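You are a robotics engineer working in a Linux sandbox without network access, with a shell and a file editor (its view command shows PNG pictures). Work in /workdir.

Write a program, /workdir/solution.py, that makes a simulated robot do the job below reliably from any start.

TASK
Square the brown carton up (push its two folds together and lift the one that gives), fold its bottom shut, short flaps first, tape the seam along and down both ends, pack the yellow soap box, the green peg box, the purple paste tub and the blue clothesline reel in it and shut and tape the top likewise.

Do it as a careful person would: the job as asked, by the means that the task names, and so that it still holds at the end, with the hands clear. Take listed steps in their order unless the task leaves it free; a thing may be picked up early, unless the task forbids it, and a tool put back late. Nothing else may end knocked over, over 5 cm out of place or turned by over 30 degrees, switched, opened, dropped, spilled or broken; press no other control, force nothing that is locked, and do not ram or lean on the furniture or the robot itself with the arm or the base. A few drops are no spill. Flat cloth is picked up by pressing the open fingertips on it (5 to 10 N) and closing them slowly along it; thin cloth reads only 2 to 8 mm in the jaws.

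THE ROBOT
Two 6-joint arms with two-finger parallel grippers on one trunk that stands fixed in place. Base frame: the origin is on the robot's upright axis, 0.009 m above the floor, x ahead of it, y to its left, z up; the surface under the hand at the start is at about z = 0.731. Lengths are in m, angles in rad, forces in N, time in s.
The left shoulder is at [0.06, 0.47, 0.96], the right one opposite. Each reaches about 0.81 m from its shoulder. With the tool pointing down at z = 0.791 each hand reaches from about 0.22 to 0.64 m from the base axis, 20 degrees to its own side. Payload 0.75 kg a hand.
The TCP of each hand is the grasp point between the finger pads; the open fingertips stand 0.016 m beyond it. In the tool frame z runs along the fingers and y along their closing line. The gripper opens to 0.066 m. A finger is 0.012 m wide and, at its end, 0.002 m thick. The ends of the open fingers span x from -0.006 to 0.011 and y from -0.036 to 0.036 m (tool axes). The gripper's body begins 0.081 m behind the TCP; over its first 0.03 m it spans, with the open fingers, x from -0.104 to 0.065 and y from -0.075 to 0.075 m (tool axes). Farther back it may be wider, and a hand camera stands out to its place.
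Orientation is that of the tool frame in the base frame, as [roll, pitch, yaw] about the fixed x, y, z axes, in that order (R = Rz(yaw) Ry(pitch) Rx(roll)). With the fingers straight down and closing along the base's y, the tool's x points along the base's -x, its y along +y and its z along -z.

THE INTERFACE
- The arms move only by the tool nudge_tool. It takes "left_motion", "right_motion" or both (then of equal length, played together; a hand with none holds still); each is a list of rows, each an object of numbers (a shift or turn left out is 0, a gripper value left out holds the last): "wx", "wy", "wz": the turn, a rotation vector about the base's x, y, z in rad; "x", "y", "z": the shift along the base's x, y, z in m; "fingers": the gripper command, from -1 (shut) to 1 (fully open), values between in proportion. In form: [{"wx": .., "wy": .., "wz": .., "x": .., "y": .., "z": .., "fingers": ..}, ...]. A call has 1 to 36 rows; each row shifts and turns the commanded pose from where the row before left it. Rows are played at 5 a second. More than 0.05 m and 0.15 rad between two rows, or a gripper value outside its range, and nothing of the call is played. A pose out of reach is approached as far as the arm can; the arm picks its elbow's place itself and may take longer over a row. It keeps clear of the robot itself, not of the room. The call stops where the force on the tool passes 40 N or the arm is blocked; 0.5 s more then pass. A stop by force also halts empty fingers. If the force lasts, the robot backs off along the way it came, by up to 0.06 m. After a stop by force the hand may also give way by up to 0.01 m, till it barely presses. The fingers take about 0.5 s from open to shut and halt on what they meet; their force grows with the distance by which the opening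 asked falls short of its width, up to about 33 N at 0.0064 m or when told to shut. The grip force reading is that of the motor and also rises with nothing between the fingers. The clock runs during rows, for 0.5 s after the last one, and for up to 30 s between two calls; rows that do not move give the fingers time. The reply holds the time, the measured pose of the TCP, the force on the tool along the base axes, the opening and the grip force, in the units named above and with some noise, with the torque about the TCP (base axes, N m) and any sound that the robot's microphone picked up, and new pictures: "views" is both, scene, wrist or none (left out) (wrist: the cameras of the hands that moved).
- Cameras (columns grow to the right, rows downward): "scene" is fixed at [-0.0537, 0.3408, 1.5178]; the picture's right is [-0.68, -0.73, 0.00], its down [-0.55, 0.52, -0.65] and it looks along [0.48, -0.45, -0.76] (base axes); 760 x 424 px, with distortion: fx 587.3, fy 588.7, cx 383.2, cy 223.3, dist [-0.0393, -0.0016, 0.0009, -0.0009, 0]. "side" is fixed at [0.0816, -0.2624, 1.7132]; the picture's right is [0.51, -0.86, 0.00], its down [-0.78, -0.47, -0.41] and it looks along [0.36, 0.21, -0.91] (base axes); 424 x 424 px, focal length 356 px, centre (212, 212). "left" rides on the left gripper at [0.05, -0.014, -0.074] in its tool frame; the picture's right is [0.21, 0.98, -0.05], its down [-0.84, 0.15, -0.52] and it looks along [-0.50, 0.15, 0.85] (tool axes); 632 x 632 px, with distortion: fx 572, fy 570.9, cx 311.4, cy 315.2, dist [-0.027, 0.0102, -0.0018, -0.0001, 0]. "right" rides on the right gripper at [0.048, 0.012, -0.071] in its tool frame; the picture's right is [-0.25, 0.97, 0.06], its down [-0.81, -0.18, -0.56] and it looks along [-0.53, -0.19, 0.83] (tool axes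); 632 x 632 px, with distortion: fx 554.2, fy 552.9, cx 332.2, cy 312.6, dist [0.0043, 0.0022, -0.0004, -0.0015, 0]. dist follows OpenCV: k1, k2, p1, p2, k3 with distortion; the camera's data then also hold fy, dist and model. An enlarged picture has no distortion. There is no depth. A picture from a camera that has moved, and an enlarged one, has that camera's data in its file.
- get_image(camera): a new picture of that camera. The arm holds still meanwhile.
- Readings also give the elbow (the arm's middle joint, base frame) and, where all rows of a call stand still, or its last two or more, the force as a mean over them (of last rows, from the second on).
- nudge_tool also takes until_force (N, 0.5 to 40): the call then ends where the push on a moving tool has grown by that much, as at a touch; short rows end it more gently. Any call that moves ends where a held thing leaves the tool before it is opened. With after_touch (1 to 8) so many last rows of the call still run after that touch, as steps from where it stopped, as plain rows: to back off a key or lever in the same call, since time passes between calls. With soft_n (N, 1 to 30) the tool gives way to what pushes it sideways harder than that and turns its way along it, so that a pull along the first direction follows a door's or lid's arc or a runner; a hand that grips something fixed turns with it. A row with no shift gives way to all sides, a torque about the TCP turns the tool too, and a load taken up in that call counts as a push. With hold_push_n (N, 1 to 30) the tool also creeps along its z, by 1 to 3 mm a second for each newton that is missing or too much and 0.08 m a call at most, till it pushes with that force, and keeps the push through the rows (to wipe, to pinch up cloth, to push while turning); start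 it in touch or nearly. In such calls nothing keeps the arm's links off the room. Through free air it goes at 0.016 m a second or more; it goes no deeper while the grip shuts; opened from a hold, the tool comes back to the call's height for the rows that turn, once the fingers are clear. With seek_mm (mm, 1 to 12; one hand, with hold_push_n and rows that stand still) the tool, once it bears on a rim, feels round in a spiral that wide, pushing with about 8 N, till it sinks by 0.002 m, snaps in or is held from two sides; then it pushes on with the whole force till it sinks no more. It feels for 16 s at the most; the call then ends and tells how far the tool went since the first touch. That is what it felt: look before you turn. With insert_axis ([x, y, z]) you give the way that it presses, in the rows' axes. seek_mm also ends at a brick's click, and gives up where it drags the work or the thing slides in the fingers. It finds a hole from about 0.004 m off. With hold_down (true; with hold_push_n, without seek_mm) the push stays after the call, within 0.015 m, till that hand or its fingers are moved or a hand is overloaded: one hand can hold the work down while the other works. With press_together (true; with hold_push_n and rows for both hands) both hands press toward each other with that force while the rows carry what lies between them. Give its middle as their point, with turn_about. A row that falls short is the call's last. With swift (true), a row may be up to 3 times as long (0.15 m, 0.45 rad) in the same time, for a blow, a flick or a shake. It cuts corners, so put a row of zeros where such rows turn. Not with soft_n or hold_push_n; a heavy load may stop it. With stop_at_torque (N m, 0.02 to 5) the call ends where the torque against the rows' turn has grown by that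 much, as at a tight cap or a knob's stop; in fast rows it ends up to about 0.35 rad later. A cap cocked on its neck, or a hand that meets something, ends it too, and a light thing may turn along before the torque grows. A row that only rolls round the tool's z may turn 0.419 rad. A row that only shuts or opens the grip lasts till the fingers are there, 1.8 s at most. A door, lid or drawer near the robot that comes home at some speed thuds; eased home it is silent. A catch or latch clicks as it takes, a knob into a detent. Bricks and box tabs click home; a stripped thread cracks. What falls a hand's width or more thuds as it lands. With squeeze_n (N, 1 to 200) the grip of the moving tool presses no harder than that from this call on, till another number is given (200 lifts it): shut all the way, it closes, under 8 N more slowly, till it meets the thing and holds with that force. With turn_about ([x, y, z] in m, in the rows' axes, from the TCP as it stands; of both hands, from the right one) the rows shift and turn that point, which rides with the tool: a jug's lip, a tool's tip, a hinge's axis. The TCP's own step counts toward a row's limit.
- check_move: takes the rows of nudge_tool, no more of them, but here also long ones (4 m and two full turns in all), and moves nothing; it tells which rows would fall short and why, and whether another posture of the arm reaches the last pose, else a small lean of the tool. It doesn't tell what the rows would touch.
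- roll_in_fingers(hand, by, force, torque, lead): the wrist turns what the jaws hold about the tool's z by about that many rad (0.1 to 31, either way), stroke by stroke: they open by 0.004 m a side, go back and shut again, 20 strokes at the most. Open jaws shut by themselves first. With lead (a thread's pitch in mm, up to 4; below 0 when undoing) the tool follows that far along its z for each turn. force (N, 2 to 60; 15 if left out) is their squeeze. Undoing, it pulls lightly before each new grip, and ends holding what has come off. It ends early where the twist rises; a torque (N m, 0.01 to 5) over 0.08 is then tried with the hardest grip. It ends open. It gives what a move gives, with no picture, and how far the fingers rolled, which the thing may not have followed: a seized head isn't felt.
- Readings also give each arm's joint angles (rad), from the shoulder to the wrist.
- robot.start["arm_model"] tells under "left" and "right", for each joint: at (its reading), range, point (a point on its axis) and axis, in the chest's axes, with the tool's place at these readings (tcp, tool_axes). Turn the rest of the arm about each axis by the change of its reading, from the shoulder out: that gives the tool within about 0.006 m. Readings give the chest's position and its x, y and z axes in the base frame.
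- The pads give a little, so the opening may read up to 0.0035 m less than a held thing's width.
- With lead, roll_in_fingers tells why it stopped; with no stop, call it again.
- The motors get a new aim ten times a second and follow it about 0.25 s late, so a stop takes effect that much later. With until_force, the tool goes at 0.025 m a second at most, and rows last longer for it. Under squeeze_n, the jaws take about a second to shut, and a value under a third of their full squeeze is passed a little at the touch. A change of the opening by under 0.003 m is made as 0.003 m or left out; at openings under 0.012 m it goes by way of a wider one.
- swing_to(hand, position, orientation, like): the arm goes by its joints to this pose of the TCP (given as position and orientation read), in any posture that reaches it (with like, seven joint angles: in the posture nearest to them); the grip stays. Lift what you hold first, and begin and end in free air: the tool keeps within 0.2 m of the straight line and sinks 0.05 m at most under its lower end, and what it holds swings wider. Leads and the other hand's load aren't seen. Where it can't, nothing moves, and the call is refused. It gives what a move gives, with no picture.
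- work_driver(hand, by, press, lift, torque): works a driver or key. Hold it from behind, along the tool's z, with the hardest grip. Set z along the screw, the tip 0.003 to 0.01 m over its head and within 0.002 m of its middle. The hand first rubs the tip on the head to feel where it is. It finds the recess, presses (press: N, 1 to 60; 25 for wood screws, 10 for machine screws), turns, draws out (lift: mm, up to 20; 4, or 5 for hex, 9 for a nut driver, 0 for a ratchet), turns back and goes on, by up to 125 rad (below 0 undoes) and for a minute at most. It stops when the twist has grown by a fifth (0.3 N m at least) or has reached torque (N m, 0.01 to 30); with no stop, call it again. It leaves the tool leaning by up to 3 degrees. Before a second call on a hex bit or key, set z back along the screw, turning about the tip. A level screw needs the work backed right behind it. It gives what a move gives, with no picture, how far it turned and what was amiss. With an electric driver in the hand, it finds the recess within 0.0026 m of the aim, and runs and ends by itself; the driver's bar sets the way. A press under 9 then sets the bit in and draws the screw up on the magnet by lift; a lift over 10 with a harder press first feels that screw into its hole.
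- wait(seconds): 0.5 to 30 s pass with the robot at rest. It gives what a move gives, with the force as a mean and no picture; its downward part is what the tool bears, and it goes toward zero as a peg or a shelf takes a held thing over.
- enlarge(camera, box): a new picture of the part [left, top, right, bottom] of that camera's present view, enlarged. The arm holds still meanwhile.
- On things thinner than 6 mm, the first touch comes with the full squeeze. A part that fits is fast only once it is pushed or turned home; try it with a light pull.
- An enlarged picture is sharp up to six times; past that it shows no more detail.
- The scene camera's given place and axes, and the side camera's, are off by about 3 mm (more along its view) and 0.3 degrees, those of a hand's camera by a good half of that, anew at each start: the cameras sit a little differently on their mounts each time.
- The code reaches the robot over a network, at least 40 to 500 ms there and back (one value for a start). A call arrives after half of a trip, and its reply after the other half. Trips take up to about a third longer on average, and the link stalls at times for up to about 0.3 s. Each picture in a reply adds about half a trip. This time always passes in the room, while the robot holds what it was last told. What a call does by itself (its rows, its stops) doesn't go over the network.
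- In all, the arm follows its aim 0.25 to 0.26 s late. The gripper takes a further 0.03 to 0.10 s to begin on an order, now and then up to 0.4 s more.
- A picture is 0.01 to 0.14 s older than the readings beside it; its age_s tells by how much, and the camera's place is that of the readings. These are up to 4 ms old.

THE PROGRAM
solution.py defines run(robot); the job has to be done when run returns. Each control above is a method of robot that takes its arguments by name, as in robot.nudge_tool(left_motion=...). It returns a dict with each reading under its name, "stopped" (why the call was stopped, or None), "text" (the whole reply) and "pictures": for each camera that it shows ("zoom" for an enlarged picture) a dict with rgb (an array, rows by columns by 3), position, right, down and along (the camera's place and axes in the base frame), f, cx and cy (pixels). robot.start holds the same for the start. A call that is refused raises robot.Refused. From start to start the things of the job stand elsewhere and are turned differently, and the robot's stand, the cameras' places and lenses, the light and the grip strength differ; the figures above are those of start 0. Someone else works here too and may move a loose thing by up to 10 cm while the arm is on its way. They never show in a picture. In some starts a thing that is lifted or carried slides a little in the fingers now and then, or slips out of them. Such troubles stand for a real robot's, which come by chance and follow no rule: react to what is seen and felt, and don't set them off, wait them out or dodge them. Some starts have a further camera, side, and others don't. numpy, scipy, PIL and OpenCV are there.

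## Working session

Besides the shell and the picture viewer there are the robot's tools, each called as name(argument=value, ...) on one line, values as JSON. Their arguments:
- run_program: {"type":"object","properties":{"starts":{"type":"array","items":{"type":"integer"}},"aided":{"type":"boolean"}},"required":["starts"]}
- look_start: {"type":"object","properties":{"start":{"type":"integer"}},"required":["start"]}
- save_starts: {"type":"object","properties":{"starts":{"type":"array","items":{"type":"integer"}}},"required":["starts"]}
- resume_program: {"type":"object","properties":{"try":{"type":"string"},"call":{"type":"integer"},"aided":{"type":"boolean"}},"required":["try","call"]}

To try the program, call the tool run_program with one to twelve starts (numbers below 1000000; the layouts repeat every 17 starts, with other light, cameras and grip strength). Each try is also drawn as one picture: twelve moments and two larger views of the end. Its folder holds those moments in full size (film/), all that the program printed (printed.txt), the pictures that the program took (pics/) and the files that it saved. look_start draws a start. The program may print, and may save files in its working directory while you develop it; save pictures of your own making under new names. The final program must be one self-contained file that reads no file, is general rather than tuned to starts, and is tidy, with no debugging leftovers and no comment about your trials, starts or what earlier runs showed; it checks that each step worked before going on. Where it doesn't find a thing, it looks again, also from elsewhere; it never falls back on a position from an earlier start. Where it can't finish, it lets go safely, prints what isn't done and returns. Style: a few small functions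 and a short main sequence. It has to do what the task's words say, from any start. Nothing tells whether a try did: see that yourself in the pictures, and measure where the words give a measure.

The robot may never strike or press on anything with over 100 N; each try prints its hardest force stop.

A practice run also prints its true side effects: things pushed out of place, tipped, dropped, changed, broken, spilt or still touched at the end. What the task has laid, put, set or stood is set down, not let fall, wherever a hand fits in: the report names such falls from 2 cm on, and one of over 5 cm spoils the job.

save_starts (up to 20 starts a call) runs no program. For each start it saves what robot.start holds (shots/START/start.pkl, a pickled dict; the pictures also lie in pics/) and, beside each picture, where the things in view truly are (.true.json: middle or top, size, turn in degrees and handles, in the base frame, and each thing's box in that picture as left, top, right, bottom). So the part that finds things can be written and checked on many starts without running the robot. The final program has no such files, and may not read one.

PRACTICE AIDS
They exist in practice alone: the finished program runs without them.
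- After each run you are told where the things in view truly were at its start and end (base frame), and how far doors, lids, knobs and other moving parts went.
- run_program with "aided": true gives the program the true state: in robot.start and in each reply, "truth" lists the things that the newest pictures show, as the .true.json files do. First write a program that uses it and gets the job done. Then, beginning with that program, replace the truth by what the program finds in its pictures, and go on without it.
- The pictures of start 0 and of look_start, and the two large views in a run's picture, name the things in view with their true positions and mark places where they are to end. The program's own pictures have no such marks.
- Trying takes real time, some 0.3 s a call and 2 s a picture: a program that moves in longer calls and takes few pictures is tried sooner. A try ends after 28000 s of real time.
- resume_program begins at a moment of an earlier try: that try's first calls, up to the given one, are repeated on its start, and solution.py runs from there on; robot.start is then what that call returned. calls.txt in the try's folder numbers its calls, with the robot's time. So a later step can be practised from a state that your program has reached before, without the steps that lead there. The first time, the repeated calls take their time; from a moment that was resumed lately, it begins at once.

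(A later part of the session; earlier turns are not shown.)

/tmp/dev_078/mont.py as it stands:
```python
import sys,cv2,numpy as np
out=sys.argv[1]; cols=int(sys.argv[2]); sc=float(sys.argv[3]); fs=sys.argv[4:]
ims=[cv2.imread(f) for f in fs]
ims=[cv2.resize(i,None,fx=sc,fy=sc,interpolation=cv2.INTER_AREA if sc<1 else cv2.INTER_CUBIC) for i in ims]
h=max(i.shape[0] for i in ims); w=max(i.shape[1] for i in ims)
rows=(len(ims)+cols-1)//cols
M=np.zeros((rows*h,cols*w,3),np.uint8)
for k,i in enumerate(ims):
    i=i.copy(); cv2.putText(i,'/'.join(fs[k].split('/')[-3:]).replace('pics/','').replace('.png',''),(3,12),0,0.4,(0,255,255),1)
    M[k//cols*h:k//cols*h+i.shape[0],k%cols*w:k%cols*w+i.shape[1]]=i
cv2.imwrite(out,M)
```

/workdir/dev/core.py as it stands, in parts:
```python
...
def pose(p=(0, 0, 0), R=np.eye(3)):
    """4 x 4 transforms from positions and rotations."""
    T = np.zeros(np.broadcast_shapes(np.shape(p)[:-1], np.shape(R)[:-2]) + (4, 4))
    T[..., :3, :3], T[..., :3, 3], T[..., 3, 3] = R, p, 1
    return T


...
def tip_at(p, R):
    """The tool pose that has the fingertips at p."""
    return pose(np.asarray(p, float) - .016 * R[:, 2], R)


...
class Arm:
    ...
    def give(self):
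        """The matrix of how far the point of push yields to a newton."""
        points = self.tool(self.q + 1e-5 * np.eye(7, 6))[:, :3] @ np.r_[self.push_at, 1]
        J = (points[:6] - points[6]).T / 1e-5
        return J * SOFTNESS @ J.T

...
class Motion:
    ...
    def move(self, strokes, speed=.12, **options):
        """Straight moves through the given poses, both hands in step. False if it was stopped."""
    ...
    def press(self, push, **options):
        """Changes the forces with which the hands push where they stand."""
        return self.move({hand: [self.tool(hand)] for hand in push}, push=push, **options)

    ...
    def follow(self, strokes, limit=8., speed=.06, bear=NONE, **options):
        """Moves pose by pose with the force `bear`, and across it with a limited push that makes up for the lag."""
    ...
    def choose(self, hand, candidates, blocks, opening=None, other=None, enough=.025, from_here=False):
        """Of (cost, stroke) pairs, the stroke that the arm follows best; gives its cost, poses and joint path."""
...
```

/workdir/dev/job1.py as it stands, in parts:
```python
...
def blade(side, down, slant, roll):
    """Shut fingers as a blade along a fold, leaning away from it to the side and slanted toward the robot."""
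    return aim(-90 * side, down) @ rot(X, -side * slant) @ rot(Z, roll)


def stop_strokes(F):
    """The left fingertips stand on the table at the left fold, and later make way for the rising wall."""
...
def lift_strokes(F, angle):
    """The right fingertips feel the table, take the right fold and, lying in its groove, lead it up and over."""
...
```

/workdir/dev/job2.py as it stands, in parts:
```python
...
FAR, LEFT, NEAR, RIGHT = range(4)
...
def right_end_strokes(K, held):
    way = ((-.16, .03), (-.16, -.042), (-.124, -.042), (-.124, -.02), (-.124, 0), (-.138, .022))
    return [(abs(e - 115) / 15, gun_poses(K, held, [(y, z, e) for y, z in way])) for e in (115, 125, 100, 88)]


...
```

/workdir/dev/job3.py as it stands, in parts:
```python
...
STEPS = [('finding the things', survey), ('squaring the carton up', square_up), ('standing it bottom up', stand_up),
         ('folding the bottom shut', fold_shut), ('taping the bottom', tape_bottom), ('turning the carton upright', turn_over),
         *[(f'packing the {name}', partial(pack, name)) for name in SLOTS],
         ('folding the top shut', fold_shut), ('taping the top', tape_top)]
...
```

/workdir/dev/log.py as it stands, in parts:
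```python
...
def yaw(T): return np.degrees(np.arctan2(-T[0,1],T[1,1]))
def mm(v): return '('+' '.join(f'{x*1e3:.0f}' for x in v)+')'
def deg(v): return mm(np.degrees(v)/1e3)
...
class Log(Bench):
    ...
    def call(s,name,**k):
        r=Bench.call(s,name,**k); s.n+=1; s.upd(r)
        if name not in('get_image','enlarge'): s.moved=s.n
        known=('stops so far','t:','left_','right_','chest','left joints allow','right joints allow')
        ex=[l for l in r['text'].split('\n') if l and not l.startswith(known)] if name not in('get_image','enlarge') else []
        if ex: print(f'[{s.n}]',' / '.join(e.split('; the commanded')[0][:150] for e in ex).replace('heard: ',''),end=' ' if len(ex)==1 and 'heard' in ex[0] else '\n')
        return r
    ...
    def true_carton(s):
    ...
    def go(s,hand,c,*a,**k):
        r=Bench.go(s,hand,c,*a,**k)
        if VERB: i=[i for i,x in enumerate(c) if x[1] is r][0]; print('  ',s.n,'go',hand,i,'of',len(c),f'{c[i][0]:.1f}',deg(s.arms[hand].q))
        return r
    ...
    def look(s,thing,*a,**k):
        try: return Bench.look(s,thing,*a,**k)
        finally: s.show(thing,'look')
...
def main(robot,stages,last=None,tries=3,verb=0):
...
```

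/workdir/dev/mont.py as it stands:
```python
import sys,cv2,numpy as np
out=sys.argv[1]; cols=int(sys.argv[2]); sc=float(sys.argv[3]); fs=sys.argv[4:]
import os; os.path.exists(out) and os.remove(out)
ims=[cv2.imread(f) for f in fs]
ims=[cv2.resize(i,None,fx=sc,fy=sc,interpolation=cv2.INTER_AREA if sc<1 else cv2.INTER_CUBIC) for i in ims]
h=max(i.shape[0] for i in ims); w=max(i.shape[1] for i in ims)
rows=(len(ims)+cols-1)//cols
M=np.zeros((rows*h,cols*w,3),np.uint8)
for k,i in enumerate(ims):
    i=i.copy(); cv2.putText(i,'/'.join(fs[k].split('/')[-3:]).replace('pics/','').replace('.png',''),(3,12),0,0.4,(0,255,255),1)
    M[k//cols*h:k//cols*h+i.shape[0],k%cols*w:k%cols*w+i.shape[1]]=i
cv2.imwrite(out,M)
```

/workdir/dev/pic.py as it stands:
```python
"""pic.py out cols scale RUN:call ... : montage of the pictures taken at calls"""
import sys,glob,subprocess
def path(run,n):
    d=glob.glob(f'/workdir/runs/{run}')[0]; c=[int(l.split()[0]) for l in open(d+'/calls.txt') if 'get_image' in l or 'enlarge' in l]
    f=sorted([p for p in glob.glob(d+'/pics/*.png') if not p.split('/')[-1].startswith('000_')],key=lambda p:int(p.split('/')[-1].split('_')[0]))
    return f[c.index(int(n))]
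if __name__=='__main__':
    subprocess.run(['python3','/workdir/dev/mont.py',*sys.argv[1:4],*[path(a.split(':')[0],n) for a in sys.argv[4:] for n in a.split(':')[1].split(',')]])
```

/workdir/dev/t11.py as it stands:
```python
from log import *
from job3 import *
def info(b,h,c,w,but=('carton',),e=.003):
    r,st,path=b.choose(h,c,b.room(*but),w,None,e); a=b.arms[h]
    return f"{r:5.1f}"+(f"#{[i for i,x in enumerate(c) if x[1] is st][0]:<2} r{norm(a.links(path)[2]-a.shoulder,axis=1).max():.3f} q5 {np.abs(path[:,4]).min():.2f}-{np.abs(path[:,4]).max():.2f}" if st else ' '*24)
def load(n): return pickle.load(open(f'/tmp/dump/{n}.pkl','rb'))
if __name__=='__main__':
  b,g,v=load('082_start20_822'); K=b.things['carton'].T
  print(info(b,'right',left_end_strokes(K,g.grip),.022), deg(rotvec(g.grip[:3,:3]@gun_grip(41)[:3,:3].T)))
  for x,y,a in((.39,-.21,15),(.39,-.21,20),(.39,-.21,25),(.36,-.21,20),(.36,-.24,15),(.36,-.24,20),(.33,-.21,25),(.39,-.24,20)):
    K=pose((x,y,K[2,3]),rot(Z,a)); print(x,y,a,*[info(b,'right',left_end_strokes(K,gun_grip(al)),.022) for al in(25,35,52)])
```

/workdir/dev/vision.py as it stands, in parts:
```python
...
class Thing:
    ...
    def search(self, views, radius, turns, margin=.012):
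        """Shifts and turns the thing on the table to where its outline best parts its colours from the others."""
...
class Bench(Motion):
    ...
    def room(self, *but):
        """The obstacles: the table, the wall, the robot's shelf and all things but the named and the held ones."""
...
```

```bash
cd /workdir/dev; cat > t20.py <<'E'
import sys,glob,re
from log import *
from job3 import *
for run in sorted(glob.glob('/workdir/runs/088*')):
    L=open(run+'/log.txt').read().split('\n')
    for i,l in enumerate(L[:-3]):
        if 'held' in l and 'gun' in l and 'held' in L[i-1] and 'roller' in L[i+1]:
            n=int(re.search(r'(\d+) held',l)[1]); b,gun,views=pickle.load(open(f'/tmp/dump/{os.path.basename(run)}_{n}.pkl','rb'))
            K=b.things['carton'].T; c=right_end_strokes(K,b.H); P=(115,125,100,88)
            cost,s,path=b.choose('right',c,b.room('carton'),enough=.01,from_here=True); k=[j for j,x in enumerate(c) if x[1] is s][0]
            arm=b.arms['right']; arm.q=path[-8]
            print(run[-2:],n,mm(K[:3,3]),round(yaw(K)),P[k],round(cost,1),f"F{b.reply['right_finger_force']:.0f}",deg(arm.q),(K[:3,1]@arm.give()@K[:3,1]*1e3).round(1),'|',re.sub(r'\[\d+\] rip','r',L[i+1]).replace('  ',' '))
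E
python3 t20.py; ./l 088_start21 1020 1056; python3 mont.py /tmp/m.jpg 1 1 ../runs/088_start20/look{863,875}.jpg  ../runs/088_start23/look311.jpg
```

```text
17 390 (318 -217 918) 21 115 0.0 F27 (-17 -21 137 76 46 -72) 3.4 | r +0.0 r +1.5 r +2.5  397 roller (-3 -113 3) true (-1 -137 -18)
17 514 (340 -220 918) 31 115 0.0 F27 (-14 -6 123 74 52 -74) 3.8 | r +0.0 +3.0 r +2.5  521 roller (-2 -109 1) true (-2 -138 -23)
20 319 (372 -235 920) 18 115 0.0 F20 (-19 -14 130 74 46 -70) 3.8 | r +0.0 r +3.0 +2.5  326 roller (-3 -107 2) true (-4 -137 -16)
20 863 (396 -238 836) 14 115 0.0 F19 (-19 -1 136 92 43 -95) 3.8 | r +3.0 +2.5 +2.0  870 roller (-3 -107 2) true (-2 -138 -15)
20 1035 (396 -238 835) 15 115 0.0 F20 (-18 -2 135 90 40 -91) 3.8 | +3.0 +2.5 +2.0  1042 roller (-3 -97 4) true (-5 -101 2)
21 441 (392 -142 925) 31 115 0.0 F27 (1 2 110 64 44 -56) 4.6 | r +0.0 r +0.0 r +0.0  446 roller (-1 -119 0) true (5 -141 -14)
21 1044 (427 -189 842) 23 115 0.0 F27 (-7 8 135 129 48 -124) 3.8 | r, snap, rip +0.0 [1047] snap, rip +0.0 r +0.0  1049 roller (-0 -114 1) true (2 -141 -20)
21 1113 (425 -186 841) 23 115 0.0 F27 (-7 9 118 78 40 -76) 4.5 | r, snap, rip +0.0 [1116] snap, rip +0.0 r +0.0  1118 roller (0 -116 1) true (8 -141 -16)
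22 323 (355 -240 932) 16 115 0.0 F32 (-22 -19 133 76 47 -70) 3.5 | r +0.0 r +0.0 r +0.0  328 roller (1 -119 1) true (-3 -136 -14)
22 851 (388 -237 848) 13 115 0.0 F32 (-16 -8 141 101 35 -96) 3.5 | r, snap, rip +0.0 [855] snap, rip +1.5 +2.5  858 roller (-1 -114 2) true (-5 -140 -22)
23 311 (355 -237 926) 17 115 0.0 F32 (-20 -19 133 70 44 -68) 3.6 | +3.0 +2.5 +2.0  318 roller (-1 -107 3) true (-43 -134 -12)
23 438 (355 -237 926) 17 115 0.0 F32 (-20 -19 133 71 45 -68) 3.6 | r +0.0 r +0.0 r +0.0  443 roller (-1 -119 -0) true (1 -132 -9)
24 259 (388 -243 934) 19 115 0.0 F30 (-19 -11 125 71 46 -66) 3.9 | r +0.0 r +0.0 r +0.0  264 roller (-0 -121 -0) true (2 -130 -8)
24 787 (400 -243 852) 11 115 0.0 F30 (-18 -7 139 96 37 -92) 3.6 | r +0.0 r +0.0 r +0.0  792 roller (-1 -120 -1) true (1 -132 -9)
24 908 (399 -243 851) 11 115 0.0 F30 (-18 -8 140 97 36 -92) 3.6 | r +0.0 r +0.0 r +0.0  913 roller (-0 -122 -2) true (3 -134 -10)
24 1028 (399 -243 850) 10 115 0.0 F30 (-18 -9 138 86 36 -83) 3.7 | r, snap, rip +0.0 [1031] snap, rip +0.0 r +0.0  1033 roller (-1 -120 -1) true (-3 -133 -12)
25 298 (350 -224 928) 16 115 0.0 F24 (-17 -21 135 71 44 -65) 3.5 | r +0.0 r +1.5 r +1.0  304 roller (-1 -116 2) true (2 -139 -16)
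25 826 (393 -225 845) 15 115 0.0 F24 (-15 -3 136 93 40 -93) 3.7 | r +0.0 [830] snap, rip +1.5 r +1.0  832 roller (-1 -116 0) true (5 -140 -20)
1021 carton q0.95 (427 -189)23 err (-5 2 2) r(0 0 0) 1/1 90/90 90/90 89/90 94/93
== 1021 done: folding the top shut
1027 gun q0.78 (614 -464)31 err (-5 4 2)(-5 4 2)
1037 held(47 -3 -2)a32 w22 gun q0.30 (619 -451)73 err (-11 24 11)(-5 1 7)
1044 held(44 3 13)a16 w22 gun q0.13 (540 -425)-156 err (-13 4 6)(-6 4 6)
r, snap, rip . [1047] snap, rip . r .    1049 roller (0 -114 1) true (2 -141 -20)
1053 held(39 4 12)a16 w22 gun q0.05 (530 -429)-158 err (-14 7 7)(0 -5 4)
!! 1053 the right hand cannot reach its work ['tape_top:382', 'tape:280', 'run_tape:231', 'onward:414']
1056 held(40 4 13)a15 w22 gun q0.05 (532 -429)-158 err (-12 7 7)(1 -9 3)
[1057] snap    1061 held(43 0 3)a19 w22 gun q0.35 (534 -445)57 err (-9 17 16)(-13 4 4)
```

View /tmp/m.jpg

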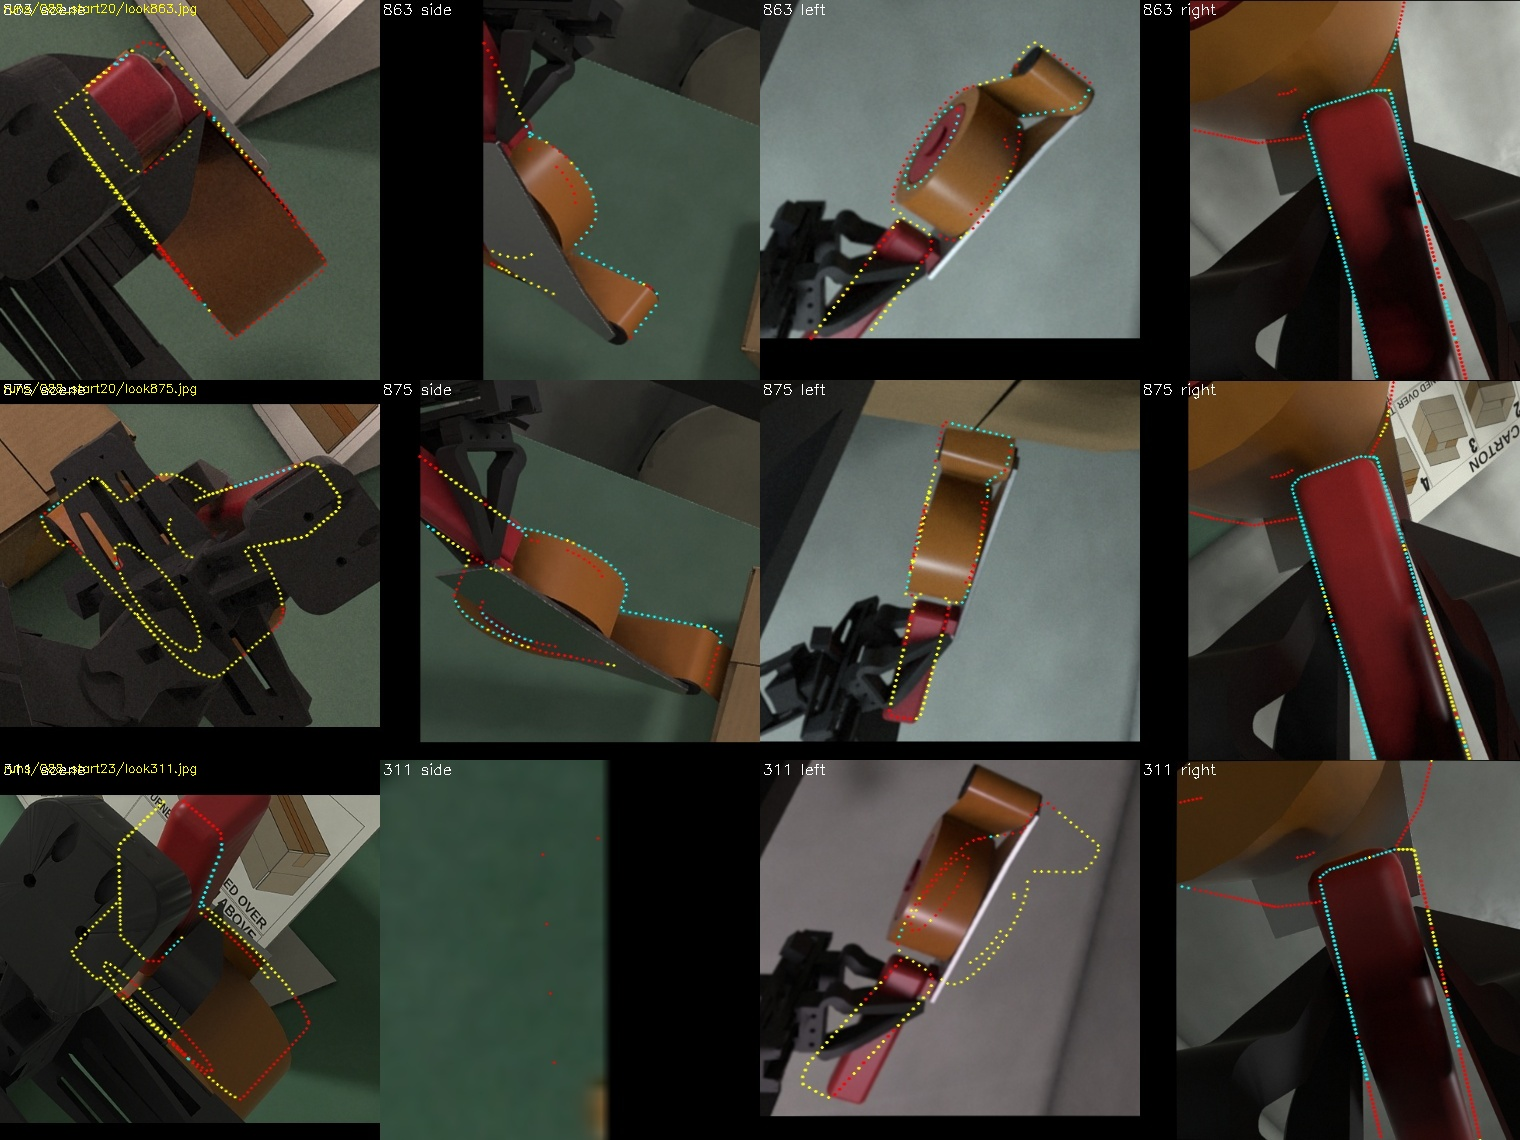

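```bash
cd /workdir/dev; ./l 088_start20 949 1100; ./l 088_start20 495 530;  ./l 088_start21 585 640; ./l 088_start23 540 570
```

```text
955 carton q0.95 (396 -239)14 err (3 0 -3) r(0 0 0) 2/2 87/90 90/90 89/90 94/94
967 carton q0.88 (396 -239)15 err (3 0 -3) r(0 0 0) 2/2 87/90 90/90 87/90 94/94
975 gun q0.59 (432 -610)43 err (1 0 -4)(1 -2 -4)
[982] stopped in row 10 (right hand): the held thing left the tool
!! 982 the gun is not in the hand ['tape_top:382', 'tape:279', 'take_gun:193', 'hold_gun:170', 'check_grip:74', 'check_grip:504']
989 carton q0.98 (396 -238)15 err (3 1 -3) r(0 0 0) 2/2 86/90 90/90 84/90 94/94
1000 carton q0.83 (396 -238)15 err (3 1 -3) r(0 0 0) 2/2 85/90 90/90 85/90 94/94
1011 gun q0.75 (428 -710)53 err (3 1 -4)(1 2 -4)
1016 gun q0.56 (430 -708)53 err (5 3 -4)(2 5 -4)
1027 held(43 0 -13)a37 w22 gun q0.54 (518 -589)52 err (3 3 -3)(4 1 -3)
1035 held(44 0 -6)a35 w22 gun q0.58 (442 -499)-165 err (10 2 4)(3 1 -2)
+3.0 +2.5 +2.0    1042 roller (-3 -97 4) true (-5 -101 2)
1047 held(46 1 -8)a38 w22 gun q0.47 (459 -499)-166 err (7 1 0)(4 4 3)
+4.5 +4.0 +3.5 +4.5    1058 roller (-11 -38 -10) true (-7 -43 -13)
+4.5 +4.0 +3.5 +4.5    1069 roller (-5 62 -7) true (-2 54 -12)
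1073 carton q0.39 (396 -238)15 err (53 -184 -3) r(0 0 2) 2/2 85/90 90/nan 85/90 94/94
!! 1073 the carton is not as expected ['tape_top:382', 'tape:280', 'run_tape:236', 'see_carton:18', 'look:71', 'look:482']
1077 held(45 0 -13)a43 w22 gun q0.52 (376 -191)-167 err (3 0 2)(8 13 1)
1082 held(41 -4 -13)a43 w22 gun q0.59 (530 -510)45 err (-5 2 -3)(12 5 -3)
FAILED 1089 taping the top
503 soap b q0.73 (339 -190)-77 err (4 -2 -1) 0 (-2 -3 -5)
soap(-44 66 -78)t0
== 503 done: packing the soap box
place peg bo [360.   0.] -30 3.6 [0.  3.3 0.3]
509 peg bo q0.86 (542 199)99 err (5 -3 -4) -3 (-2 -3 -5)
!! 512 the fingers do not get round the peg box ['pack:130', 'put_in:114', 'hand_over:106', 'pick:66']
place peg bo [360.   0.] 150 4.4 [0.  3.3 1.1]
524 peg bo q0.80 (595 157)101 err (7 -4 -4) -1 (-2 -3 -5)
598 soap b q0.83 (443 69)29 err (-11 -1 1) -1 (-2 -2 -3)
603 soap b q0.79 (446 72)30 err (-8 2 1) 0 (-2 -2 -3)
!! 604 a pose is out of reach ['pack:130', 'put_in:115', 'pick:65', 'follow:357', 'move:330']
place soap b [360.  40.] -150 2.3 [0.  2.  0.1]
[614] left hand out of reach, approached as far as the arm can: row 20 (row 20: the arm would meet the other arm; short by 0.021 m and 0.052 rad)
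[615] left hand out of reach, approached as far as the arm can: row 1 (row 1: the arm would meet the other arm; short by 0.034 m and 0.052 rad)
[616] left hand out of reach, approached as far as the arm can: row 1 (row 1: the arm would meet the other arm; short by 0.033 m and 0.035 rad)
!! 616 the left arm does not get to its place ['pack:130', 'put_in:114', 'hand_over:106', 'pick:62', 'approach:420', 'go:50', 'go:407', 'travel:446']
[619] right hand out of reach, approached as far as the arm can: row 1 (row 1: the arm would meet the other arm; short by 0.018 m and 0.0 rad)
[620] left hand out of reach, approached as far as the arm can: row 3 (row 3: the arm would meet the other arm; short by 0.018 m and 0.07 rad)
[621] left hand out of reach, approached as far as the arm can: row 1 (row 1: the arm would meet the other arm; short by 0.035 m and 0.087 rad)
[622] left hand out of reach, approached as far as the arm can: row 1 (row 1: the arm would meet the other arm; short by 0.039 m and 0.105 rad)
[623] stopped in row 7 (right hand): the force on the tool passed its limit at 40 N (the readings are from after the stop)
place soap b [360.  40.] 0 2.1 [0. 2. 0.]
635 soap b q0.97 (448 73)29 err (-6 3 1) -1 (-2 -2 -3)
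542 carton q0.97 (397 -209)17 err (-2 -2 1) r(0 0 -1) 3/2 3/1 4/0 1/0 0/0
== 542 done: turning the carton upright
place soap b [360.   0.] 0 12.1 [0.  2.3 9.8]
551 soap b q0.85 (681 197)80 err (2 -2 0) 0 (1 2 3)
!! 554 the fingers do not get round the soap box ['pack:130', 'put_in:114', 'hand_over:106', 'pick:66']
!! 562 there is no place for the soap box ['pack:130', 'put_in:114', 'hand_over:104', 'best_place:393']
!! 568 there is no place for the soap box ['pack:130', 'put_in:114', 'hand_over:104', 'best_place:393']
FAILED 570 packing the soap box
```

```bash
cd /workdir/dev; ./l 088_start26 40 150 | uniq -c -f3 | cut -c6-; echo; ./l 088_start17 40 180| uniq -c -f3 | cut -c6-; echo; ./l 088_start21 40 200| uniq -c -f3 | cut -c6-
```

```text
 1 58 carton q0.99 (314 -238)-16 err (3 1 -1) r(0 1 0) -88/-88 0/nan 0/0 0/nan 0/0
 1 68  (347 -287 747) y-16 t(89 0) -88 0 0 0 0 lag (12 26 -4) (10 -6 6)
 1 71  (347 -287 746) y-16 t(90 0) -88 0 0 0 0 lag (0 0 1) (10 4 18)
 1 83 square carton q0.31 (301 -271)-16 err (1 2 -1) r(0 0 0) -86/-88 0/0 0/0 0/0 0/nan
 1 88 carton q0.98 (302 -272)-16 err (3 1 -1) r(0 0 0) -86/-88 0/0 0/0 0/0 0/nan
 1 98  (337 -319 747) y-12 t(90 0) -88 0 0 0 nan lag (15 25 -6) (9 -7 6)
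 1 101  (337 -319 747) y-12 t(90 0) -88 0 0 0 nan lag (-2 0 2) (10 2 17)
 1 113 square carton q0.45 (290 -306)-12 err (3 2 0) r(0 0 0) -87/-88 0/0 0/0 0/0 0/nan
 1 118 carton q0.96 (291 -308)-12 err (3 0 0) r(0 0 0) -87/-88 0/0 0/0 0/0 0/nan
 1 [120] stopped in row 4 (right hand): the force on the tool passed its limit at 44 N (the readings are from after the stop)
 1 128  (319 -339 747) y-6 t(90 0) -88 0 0 0 nan lag (15 18 -8) (13 -11 9)
 1 131  (319 -339 747) y-6 t(90 0) -88 0 0 0 nan lag (1 -2 4) (11 0 16)
 1 144 square carton q0.44 (271 -331)-7 err (3 2 2) r(0 0 0) -87/-88 0/0 0/0 0/0 0/nan
 1 !! 144 the carton does not stay square ['square_up:125']

 1 54 carton q0.98 (251 -220)1 err (0 0 1) r(0 0 0) -88/-88 0/0 0/0 0/0 0/0
 1 64  (302 -235 737) y3 t(90 0) -88 0 0 0 0 lag (8 19 -9) (13 -9 8)
 1 67  (302 -235 737) y3 t(90 0) -88 0 0 0 0 lag (1 1 -1) (11 3 17)
 1 79 square carton q0.38 (250 -239)4 err (-1 -2 1) r(0 0 0) -88/-88 0/0 0/0 0/0 0/0
 1 84 carton q0.98 (251 -237)3 err (0 0 0) r(0 0 0) -88/-88 0/0 0/0 0/0 0/nan
 1 94  (302 -248 738) y4 t(90 0) -88 0 0 0 nan lag (9 15 -8) (14 -10 8)
 1 97  (302 -248 738) y4 t(90 0) -88 0 0 0 nan lag (-2 1 2) (12 2 15)
 1 109 square carton q0.39 (251 -253)5 err (-1 -2 0) r(0 0 1) -88/-88 0/0 0/0 0/0 0/nan
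 1 114 carton q0.98 (252 -251)4 err (0 1 0) r(0 0 0) -88/-88 0/0 0/0 0/0 0/nan
 1 124  (303 -261 738) y6 t(90 0) -88 0 0 0 nan lag (10 12 -4) (21 -12 11)
 1 127  (303 -261 738) y6 t(90 0) -88 0 0 0 nan lag (0 4 1) (14 2 18)
 1 139 square carton q0.38 (251 -268)6 err (-2 -1 0) r(0 0 0) -89/-88 0/0 0/0 0/0 0/nan
 1 !! 139 the carton does not stay square ['square_up:125']
 1 148 carton q0.98 (254 -267)6 err (0 0 1) r(0 0 0) -89/-88 0/0 0/0 0/0 0/0
 1 158  (306 -274 737) y7 t(90 0) -88 0 0 0 0 lag (11 10 -4) (11 -11 7)
 1 161  (306 -274 737) y7 t(90 0) -88 0 0 0 0 lag (-1 2 -1) (10 0 13)
 1 173 square carton q0.52 (256 -281)7 err (1 0 1) r(0 0 0) -89/-88 0/0 0/0 0/0 0/0
 1 179 carton q0.94 (256 -281)7 err (0 0 1) r(0 0 0) -89/-88 0/0 0/0 0/0 0/0

 1 58 carton q0.96 (437 -194)41 err (-5 3 2) r(0 0 0) -88/-88 0/0 0/0 0/0 0/0
 1 [66] stopped in row 8 (right hand): the arm was blocked (hand on something outside)
 1 [67] stopped in row 11 (right hand): the arm was blocked (hand on something outside)
 1 68  (457 -154 804) y39 t(73 -17) -88 0 0 0 0 lag (0 0 0) (0 0 0)
 1 [69] stopped in row 12 (right hand): the arm was blocked (hand on something outside)
 1 71  (458 -156 744) y39 t(89 0) -88 0 0 0 0 lag (-2 1 5) (0 1 -1)
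 1 84 square carton q0.42 (414 -186)39 err (-5 2 5) r(0 0 0) -88/-88 0/0 0/0 0/0 0/0
 1 92 carton q0.95 (413 -185)39 err (-6 3 5) r(0 0 0) -88/-88 0/0 0/0 0/0 0/0
 1 [101] stopped in row 5 (right hand): the arm was blocked (hand on something outside)
 1 102  (438 -145 802) y37 t(73 -17) -88 0 0 0 0 lag (0 0 0) (0 0 0)
 1 [103] stopped in row 12 (right hand): the arm was blocked (hand on something outside)
 1 105  (439 -147 744) y37 t(89 0) -88 0 0 0 0 lag (-3 2 2) (0 1 0)
 1 119 square carton q0.37 (394 -174)37 err (-5 3 3) r(0 0 0) -88/-88 0/0 0/0 0/0 0/0
 1 127 carton q0.95 (394 -175)37 err (-5 3 2) r(0 0 0) -88/-88 0/0 0/0 0/0 0/nan
 1 [136] stopped in row 5 (right hand): the arm was blocked (hand on something outside)
 1 137  (420 -134 800) y36 t(73 -17) -88 0 0 0 nan lag (0 0 0) (0 0 0)
 1 [138] stopped in row 13 (right hand): the arm was blocked (hand on something outside)
 1 [139] left hand out of reach, approached as far as the arm can: row 10 (row 10: the arm would meet the robot's body; short by 0.012 m and 0.0 rad)
 1 140  (424 -136 744) y36 t(90 0) -88 0 0 0 nan lag (0 0 0) (0 0 0)
 1 154 square carton q0.36 (378 -163)36 err (-5 2 1) r(0 0 0) -88/-88 0/0 0/0 0/0 0/nan
 1 !! 154 the carton does not stay square ['square_up:125']
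 1 165 carton q0.96 (378 -163)36 err (-5 2 1) r(0 0 0) -88/-88 0/0 0/0 0/0 0/nan
 1 [174] stopped in row 6 (right hand): the arm was blocked (hand on something outside)
 1 175  (405 -123 802) y35 t(73 -17) -88 0 0 0 nan lag (0 0 0) (0 0 0)
 1 [176] stopped in row 13 (right hand): the arm was blocked (hand on something outside)
 1 [177] left hand out of reach, approached as far as the arm can: row 3 (row 3: the arm would meet the robot's body; short by 0.005 m and 0.035 rad)
 1 178  (409 -125 744) y36 t(90 0) -88 0 0 0 nan lag (0 0 0) (0 0 0)
 1 193 square carton q0.35 (364 -153)36 err (-4 2 2) r(0 0 0) -88/-88 0/0 0/0 0/0 0/nan
```

```bash
cd /workdir/dev; cat > t23.py <<'E'
from t11 import *
import re
for run in sorted(glob.glob('/workdir/runs/088*')):
    L=open(run+'/log.txt').read(); n=re.search(r'(\d+) look carton',L)[1]; b,c,v=load(f'{os.path.basename(run)}_{n}'); F=bed(c); o=[]
    for h,cs,P in (('left',stop_strokes(F),list(product((0, -.035), (70, 62, 54), (0, 15, 30, 40), (-90, 90), (.01, .035)))),('right',lift_strokes(F,2),list(product((0, -.03, .03), (74, 82, 90), (0, 15, 30), (90, -90))))):
        r,st,path=b.choose(h,cs,b.room('carton'),0,None,.003); a=b.arms[h]; a.q=path[4]
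        o+=[h[0],P[[i for i,x in enumerate(cs) if x[1] is st][0]],round(r,1),(np.diag(F[:3,:3].T@a.give()@F[:3,:3])*1e3).round(1)]
    print(run[-2:],re.findall(r'== (\d+)',L)[:2],*o)
E
python3 t23.py; for s in 20 22 23 24 25; do ./l 088_start$s 55 85 | grep lag | head -1; done
```

```text
17 ['48', '204'] l (0, 70, 0, -90, 0.01) 0.6 [3.5 1.9 2.2] r (0, 74, 0, 90) 0.0 [2.1 1.1 0.4]
20 ['50', '141'] l (0, 70, 0, -90, 0.035) 1.1 [3.5 2.6 2.7] r (0, 74, 0, 90) 0.0 [2.1 1.7 0.9]
21 ['50', '268'] l (0, 70, 15, -90, 0.01) 1.4 [4.  1.6 2.3] r (0, 74, 30, 90) 1.0 [1.7 4.2 2.5]
22 ['58', '152'] l (0, 70, 0, -90, 0.035) 1.1 [3.2 2.7 2.5] r (0, 74, 0, 90) 0.0 [2.1 1.9 1. ]
23 ['50', '141'] l (0, 70, 0, -90, 0.01) 0.3 [2.7 2.4 1.9] r (0, 74, 0, 90) 0.0 [2.3 1.6 1. ]
24 ['56', '88'] l (0, 70, 0, -90, 0.01) 0.6 [4.6 2.  3.1] r (0, 74, 0, 90) 0.0 [1.7 2.9 1.4]
25 ['52', '115'] l (0, 70, 0, -90, 0.035) 1.3 [3.  1.8 1.8] r (0, 74, 0, 90) 0.0 [2.1 1.7 0.9]
26 ['52'] l (0, 70, 15, -90, 0.035) 1.6 [3.  3.6 3.2] r (0, 74, 0, 90) 0.0 [2.2 0.9 0.4]
66  (404 -240 742) y3 t(90 0) -88 0 0 0 0 lag (12 20 -4) (12 -16 13)
74  (424 -196 749) y3 t(90 0) -88 0 0 0 0 lag (16 16 -3) (15 -17 16)
66  (404 -105 745) y0 t(90 0) -88 0 0 0 0 lag (8 16 -3) (17 -13 14)
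73  (449 -202 829) y11 t(89 1) -29 0 0 0 0 lag (4 2 -1) (3 0 3)
69  (370 -152 747) y8 t(90 0) -88 0 0 0 0 lag (4 18 -7) (15 -16 13)
```

View /workdir/pics/layouts.png

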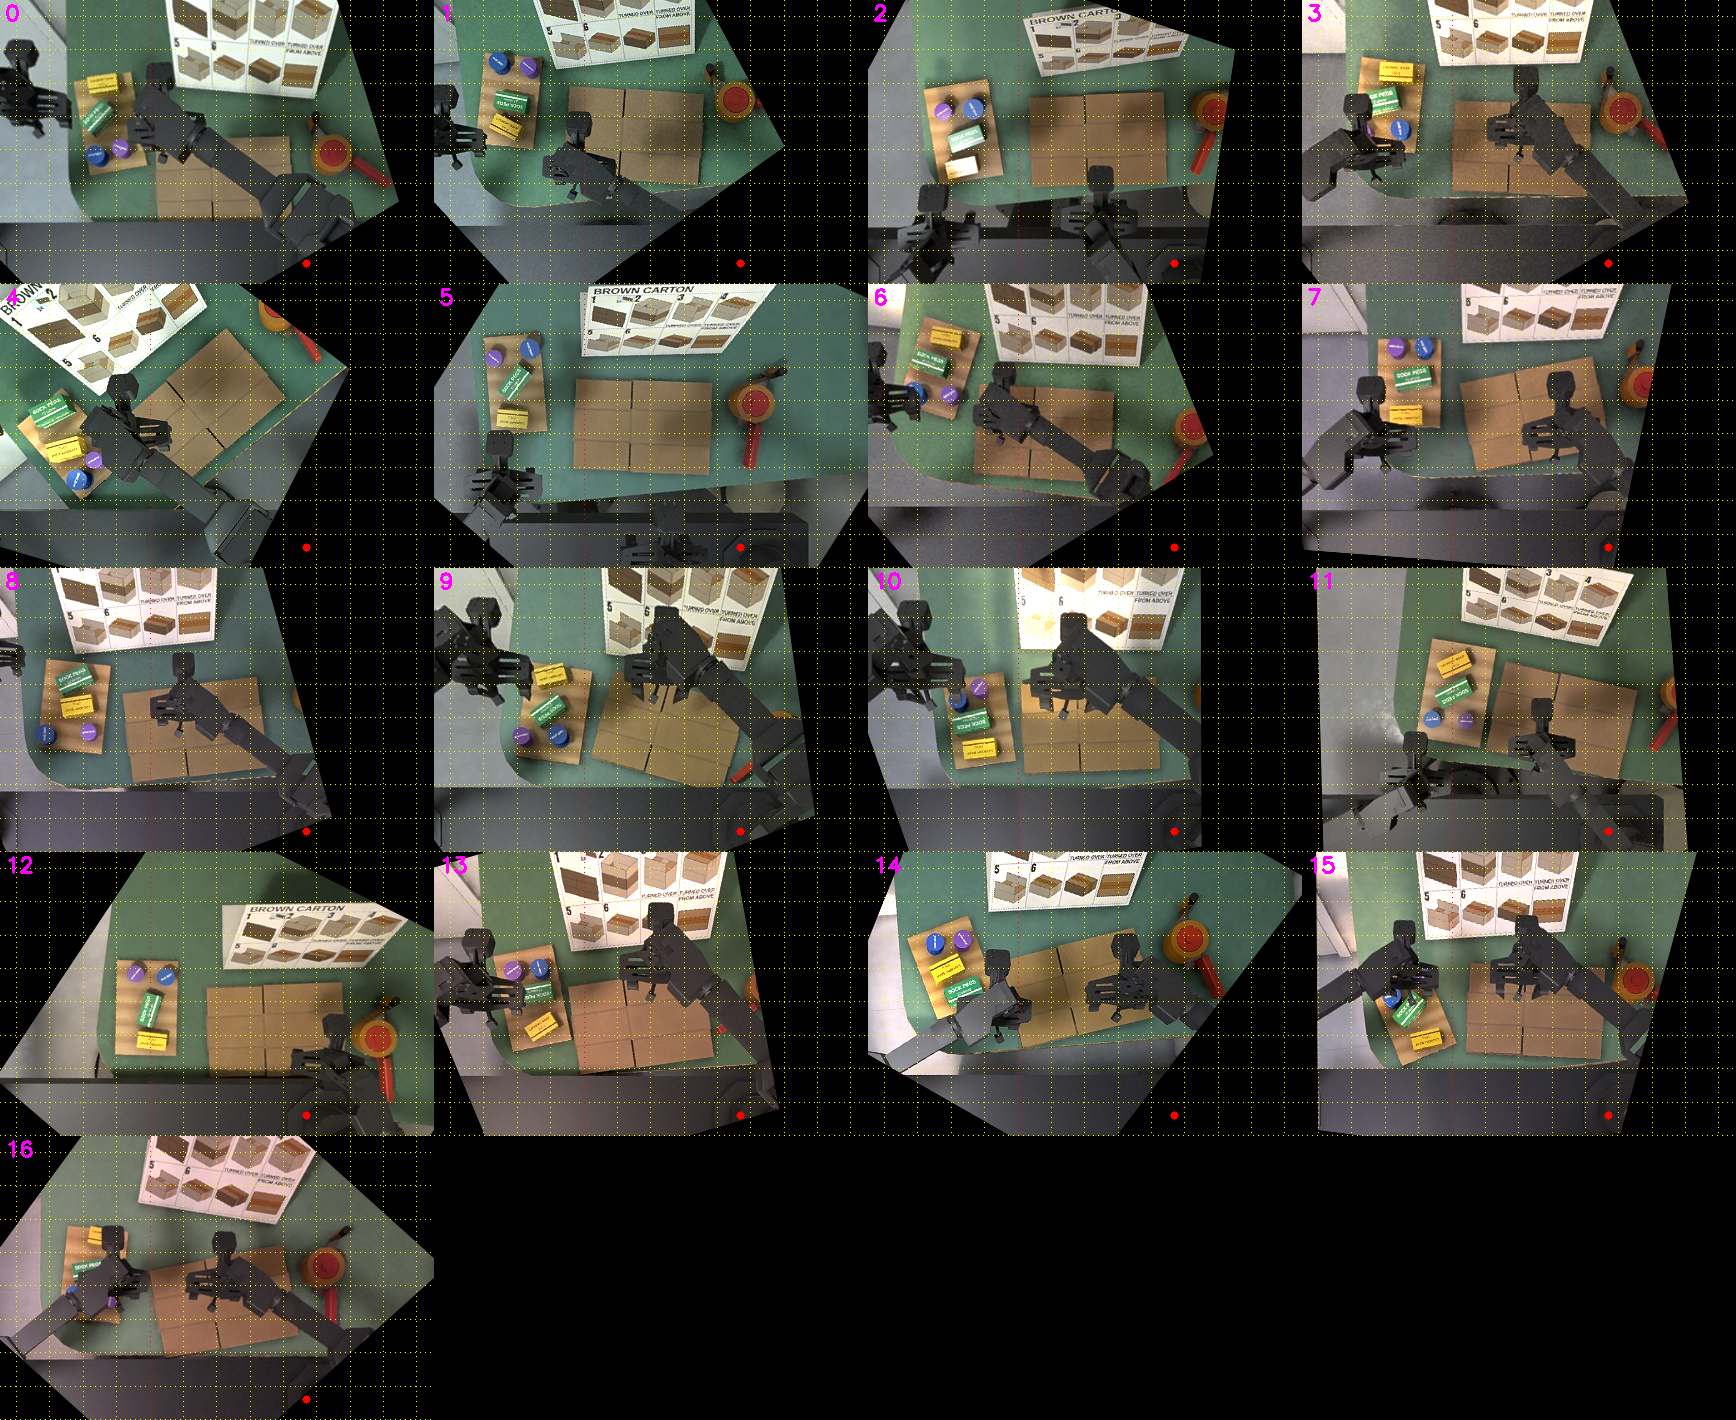

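```bash
cd /workdir/dev
cat > e1.py <<'E'
from log import *
import log
from job3 import *
def exp(b):
    log.DUMP=0
    c=b.things['carton']
    def th():
        b.call('get_image',camera='right'); K,f=b.true_carton(); return f"{f[0]+90:.0f}/{-np.degrees(np.arcsin(K[2,1])):.0f}"
    for (ll,lw),(rl,h) in product(((70,0),(56,.005)),((74,.003),(74,.0065),(74,.010),(60,.003),(60,.0065),(60,.010),(60,.0135))):
        F=bed(c); P=lambda f:dict(left=-f*F[:3,1]-3*Z,right=f*F[:3,1])
        L=b.go('left',[(s/30,[F@tip_at((0,.131,z+s*1e-4),blade(1,ll,s,r)) for z in(.04,.012,.004)]) for s,r in product((0,15,30),(-90,90))],lw,enough=.003)
        R=b.go('right',[(s/30,[F@tip_at((0,y,z),blade(-1,l,s,r)) for y,z,l in((-.302,.04,rl),(-.302,.012,rl),(-.302,.004,rl),(-.302,.004+h,rl),(-.284,.004+h,rl),(-.282,.039+h,rl),(-.282,.039+h,48))]) for s,r in product((0,15,30),(-90,90))],0,enough=.003)
        b.follow(dict(left=L[1:2],right=R[1:2]),2); b.follow(dict(left=L[2:3],right=R[2:3]),2,.02,-8*Z); l8=[b.lag(k)[2] for k in HANDS]
        b.follow(dict(left=L[2:3],right=R[2:3]),2,.02,-14*Z); l14=[b.lag(k)[2] for k in HANDS]
        L,R=(list(pose(-b.lag(k)*Z)@s) for k,s in zip(HANDS,(L,R)))
        b.press(dict(left=-3*Z)); b.follow(dict(right=R[3:4]*2),3); z0=b.lag('right')[2]
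        b.move(dict(left=L[2:3],right=R[4:5]),.03,push=P(8)); o=[th(),mm(F[:3,:3].T@b.lag('left')),mm(F[:3,:3].T@b.lag('right'))]
        b.move(dict(right=R[5:6]),.05); o+=[th()]
        if rl>70: b.move(dict(right=R[6:]),.05); o+=[th()]
        b.press(P(14)); o+=[th()]
        b.press(dict(left=NONE,right=NONE)); b.move(dict(left=L[:1],right=[pose(-.01*F[:3,1])@R[0]]))
        print('T',b.n,ll,rl,h*1e3,mm(l8+l14+[z0]),*o); c.form[0]=-88; b.look(c)
E
cat > ../solution.py <<'E'
import sys; sys.path.insert(0,'/workdir/dev')
from log import main
import job3,e1
def run(robot): main(robot,[job3.STEPS[0],('exp',e1.exp)],None,1,0)
E
```

```text
(no output)
```

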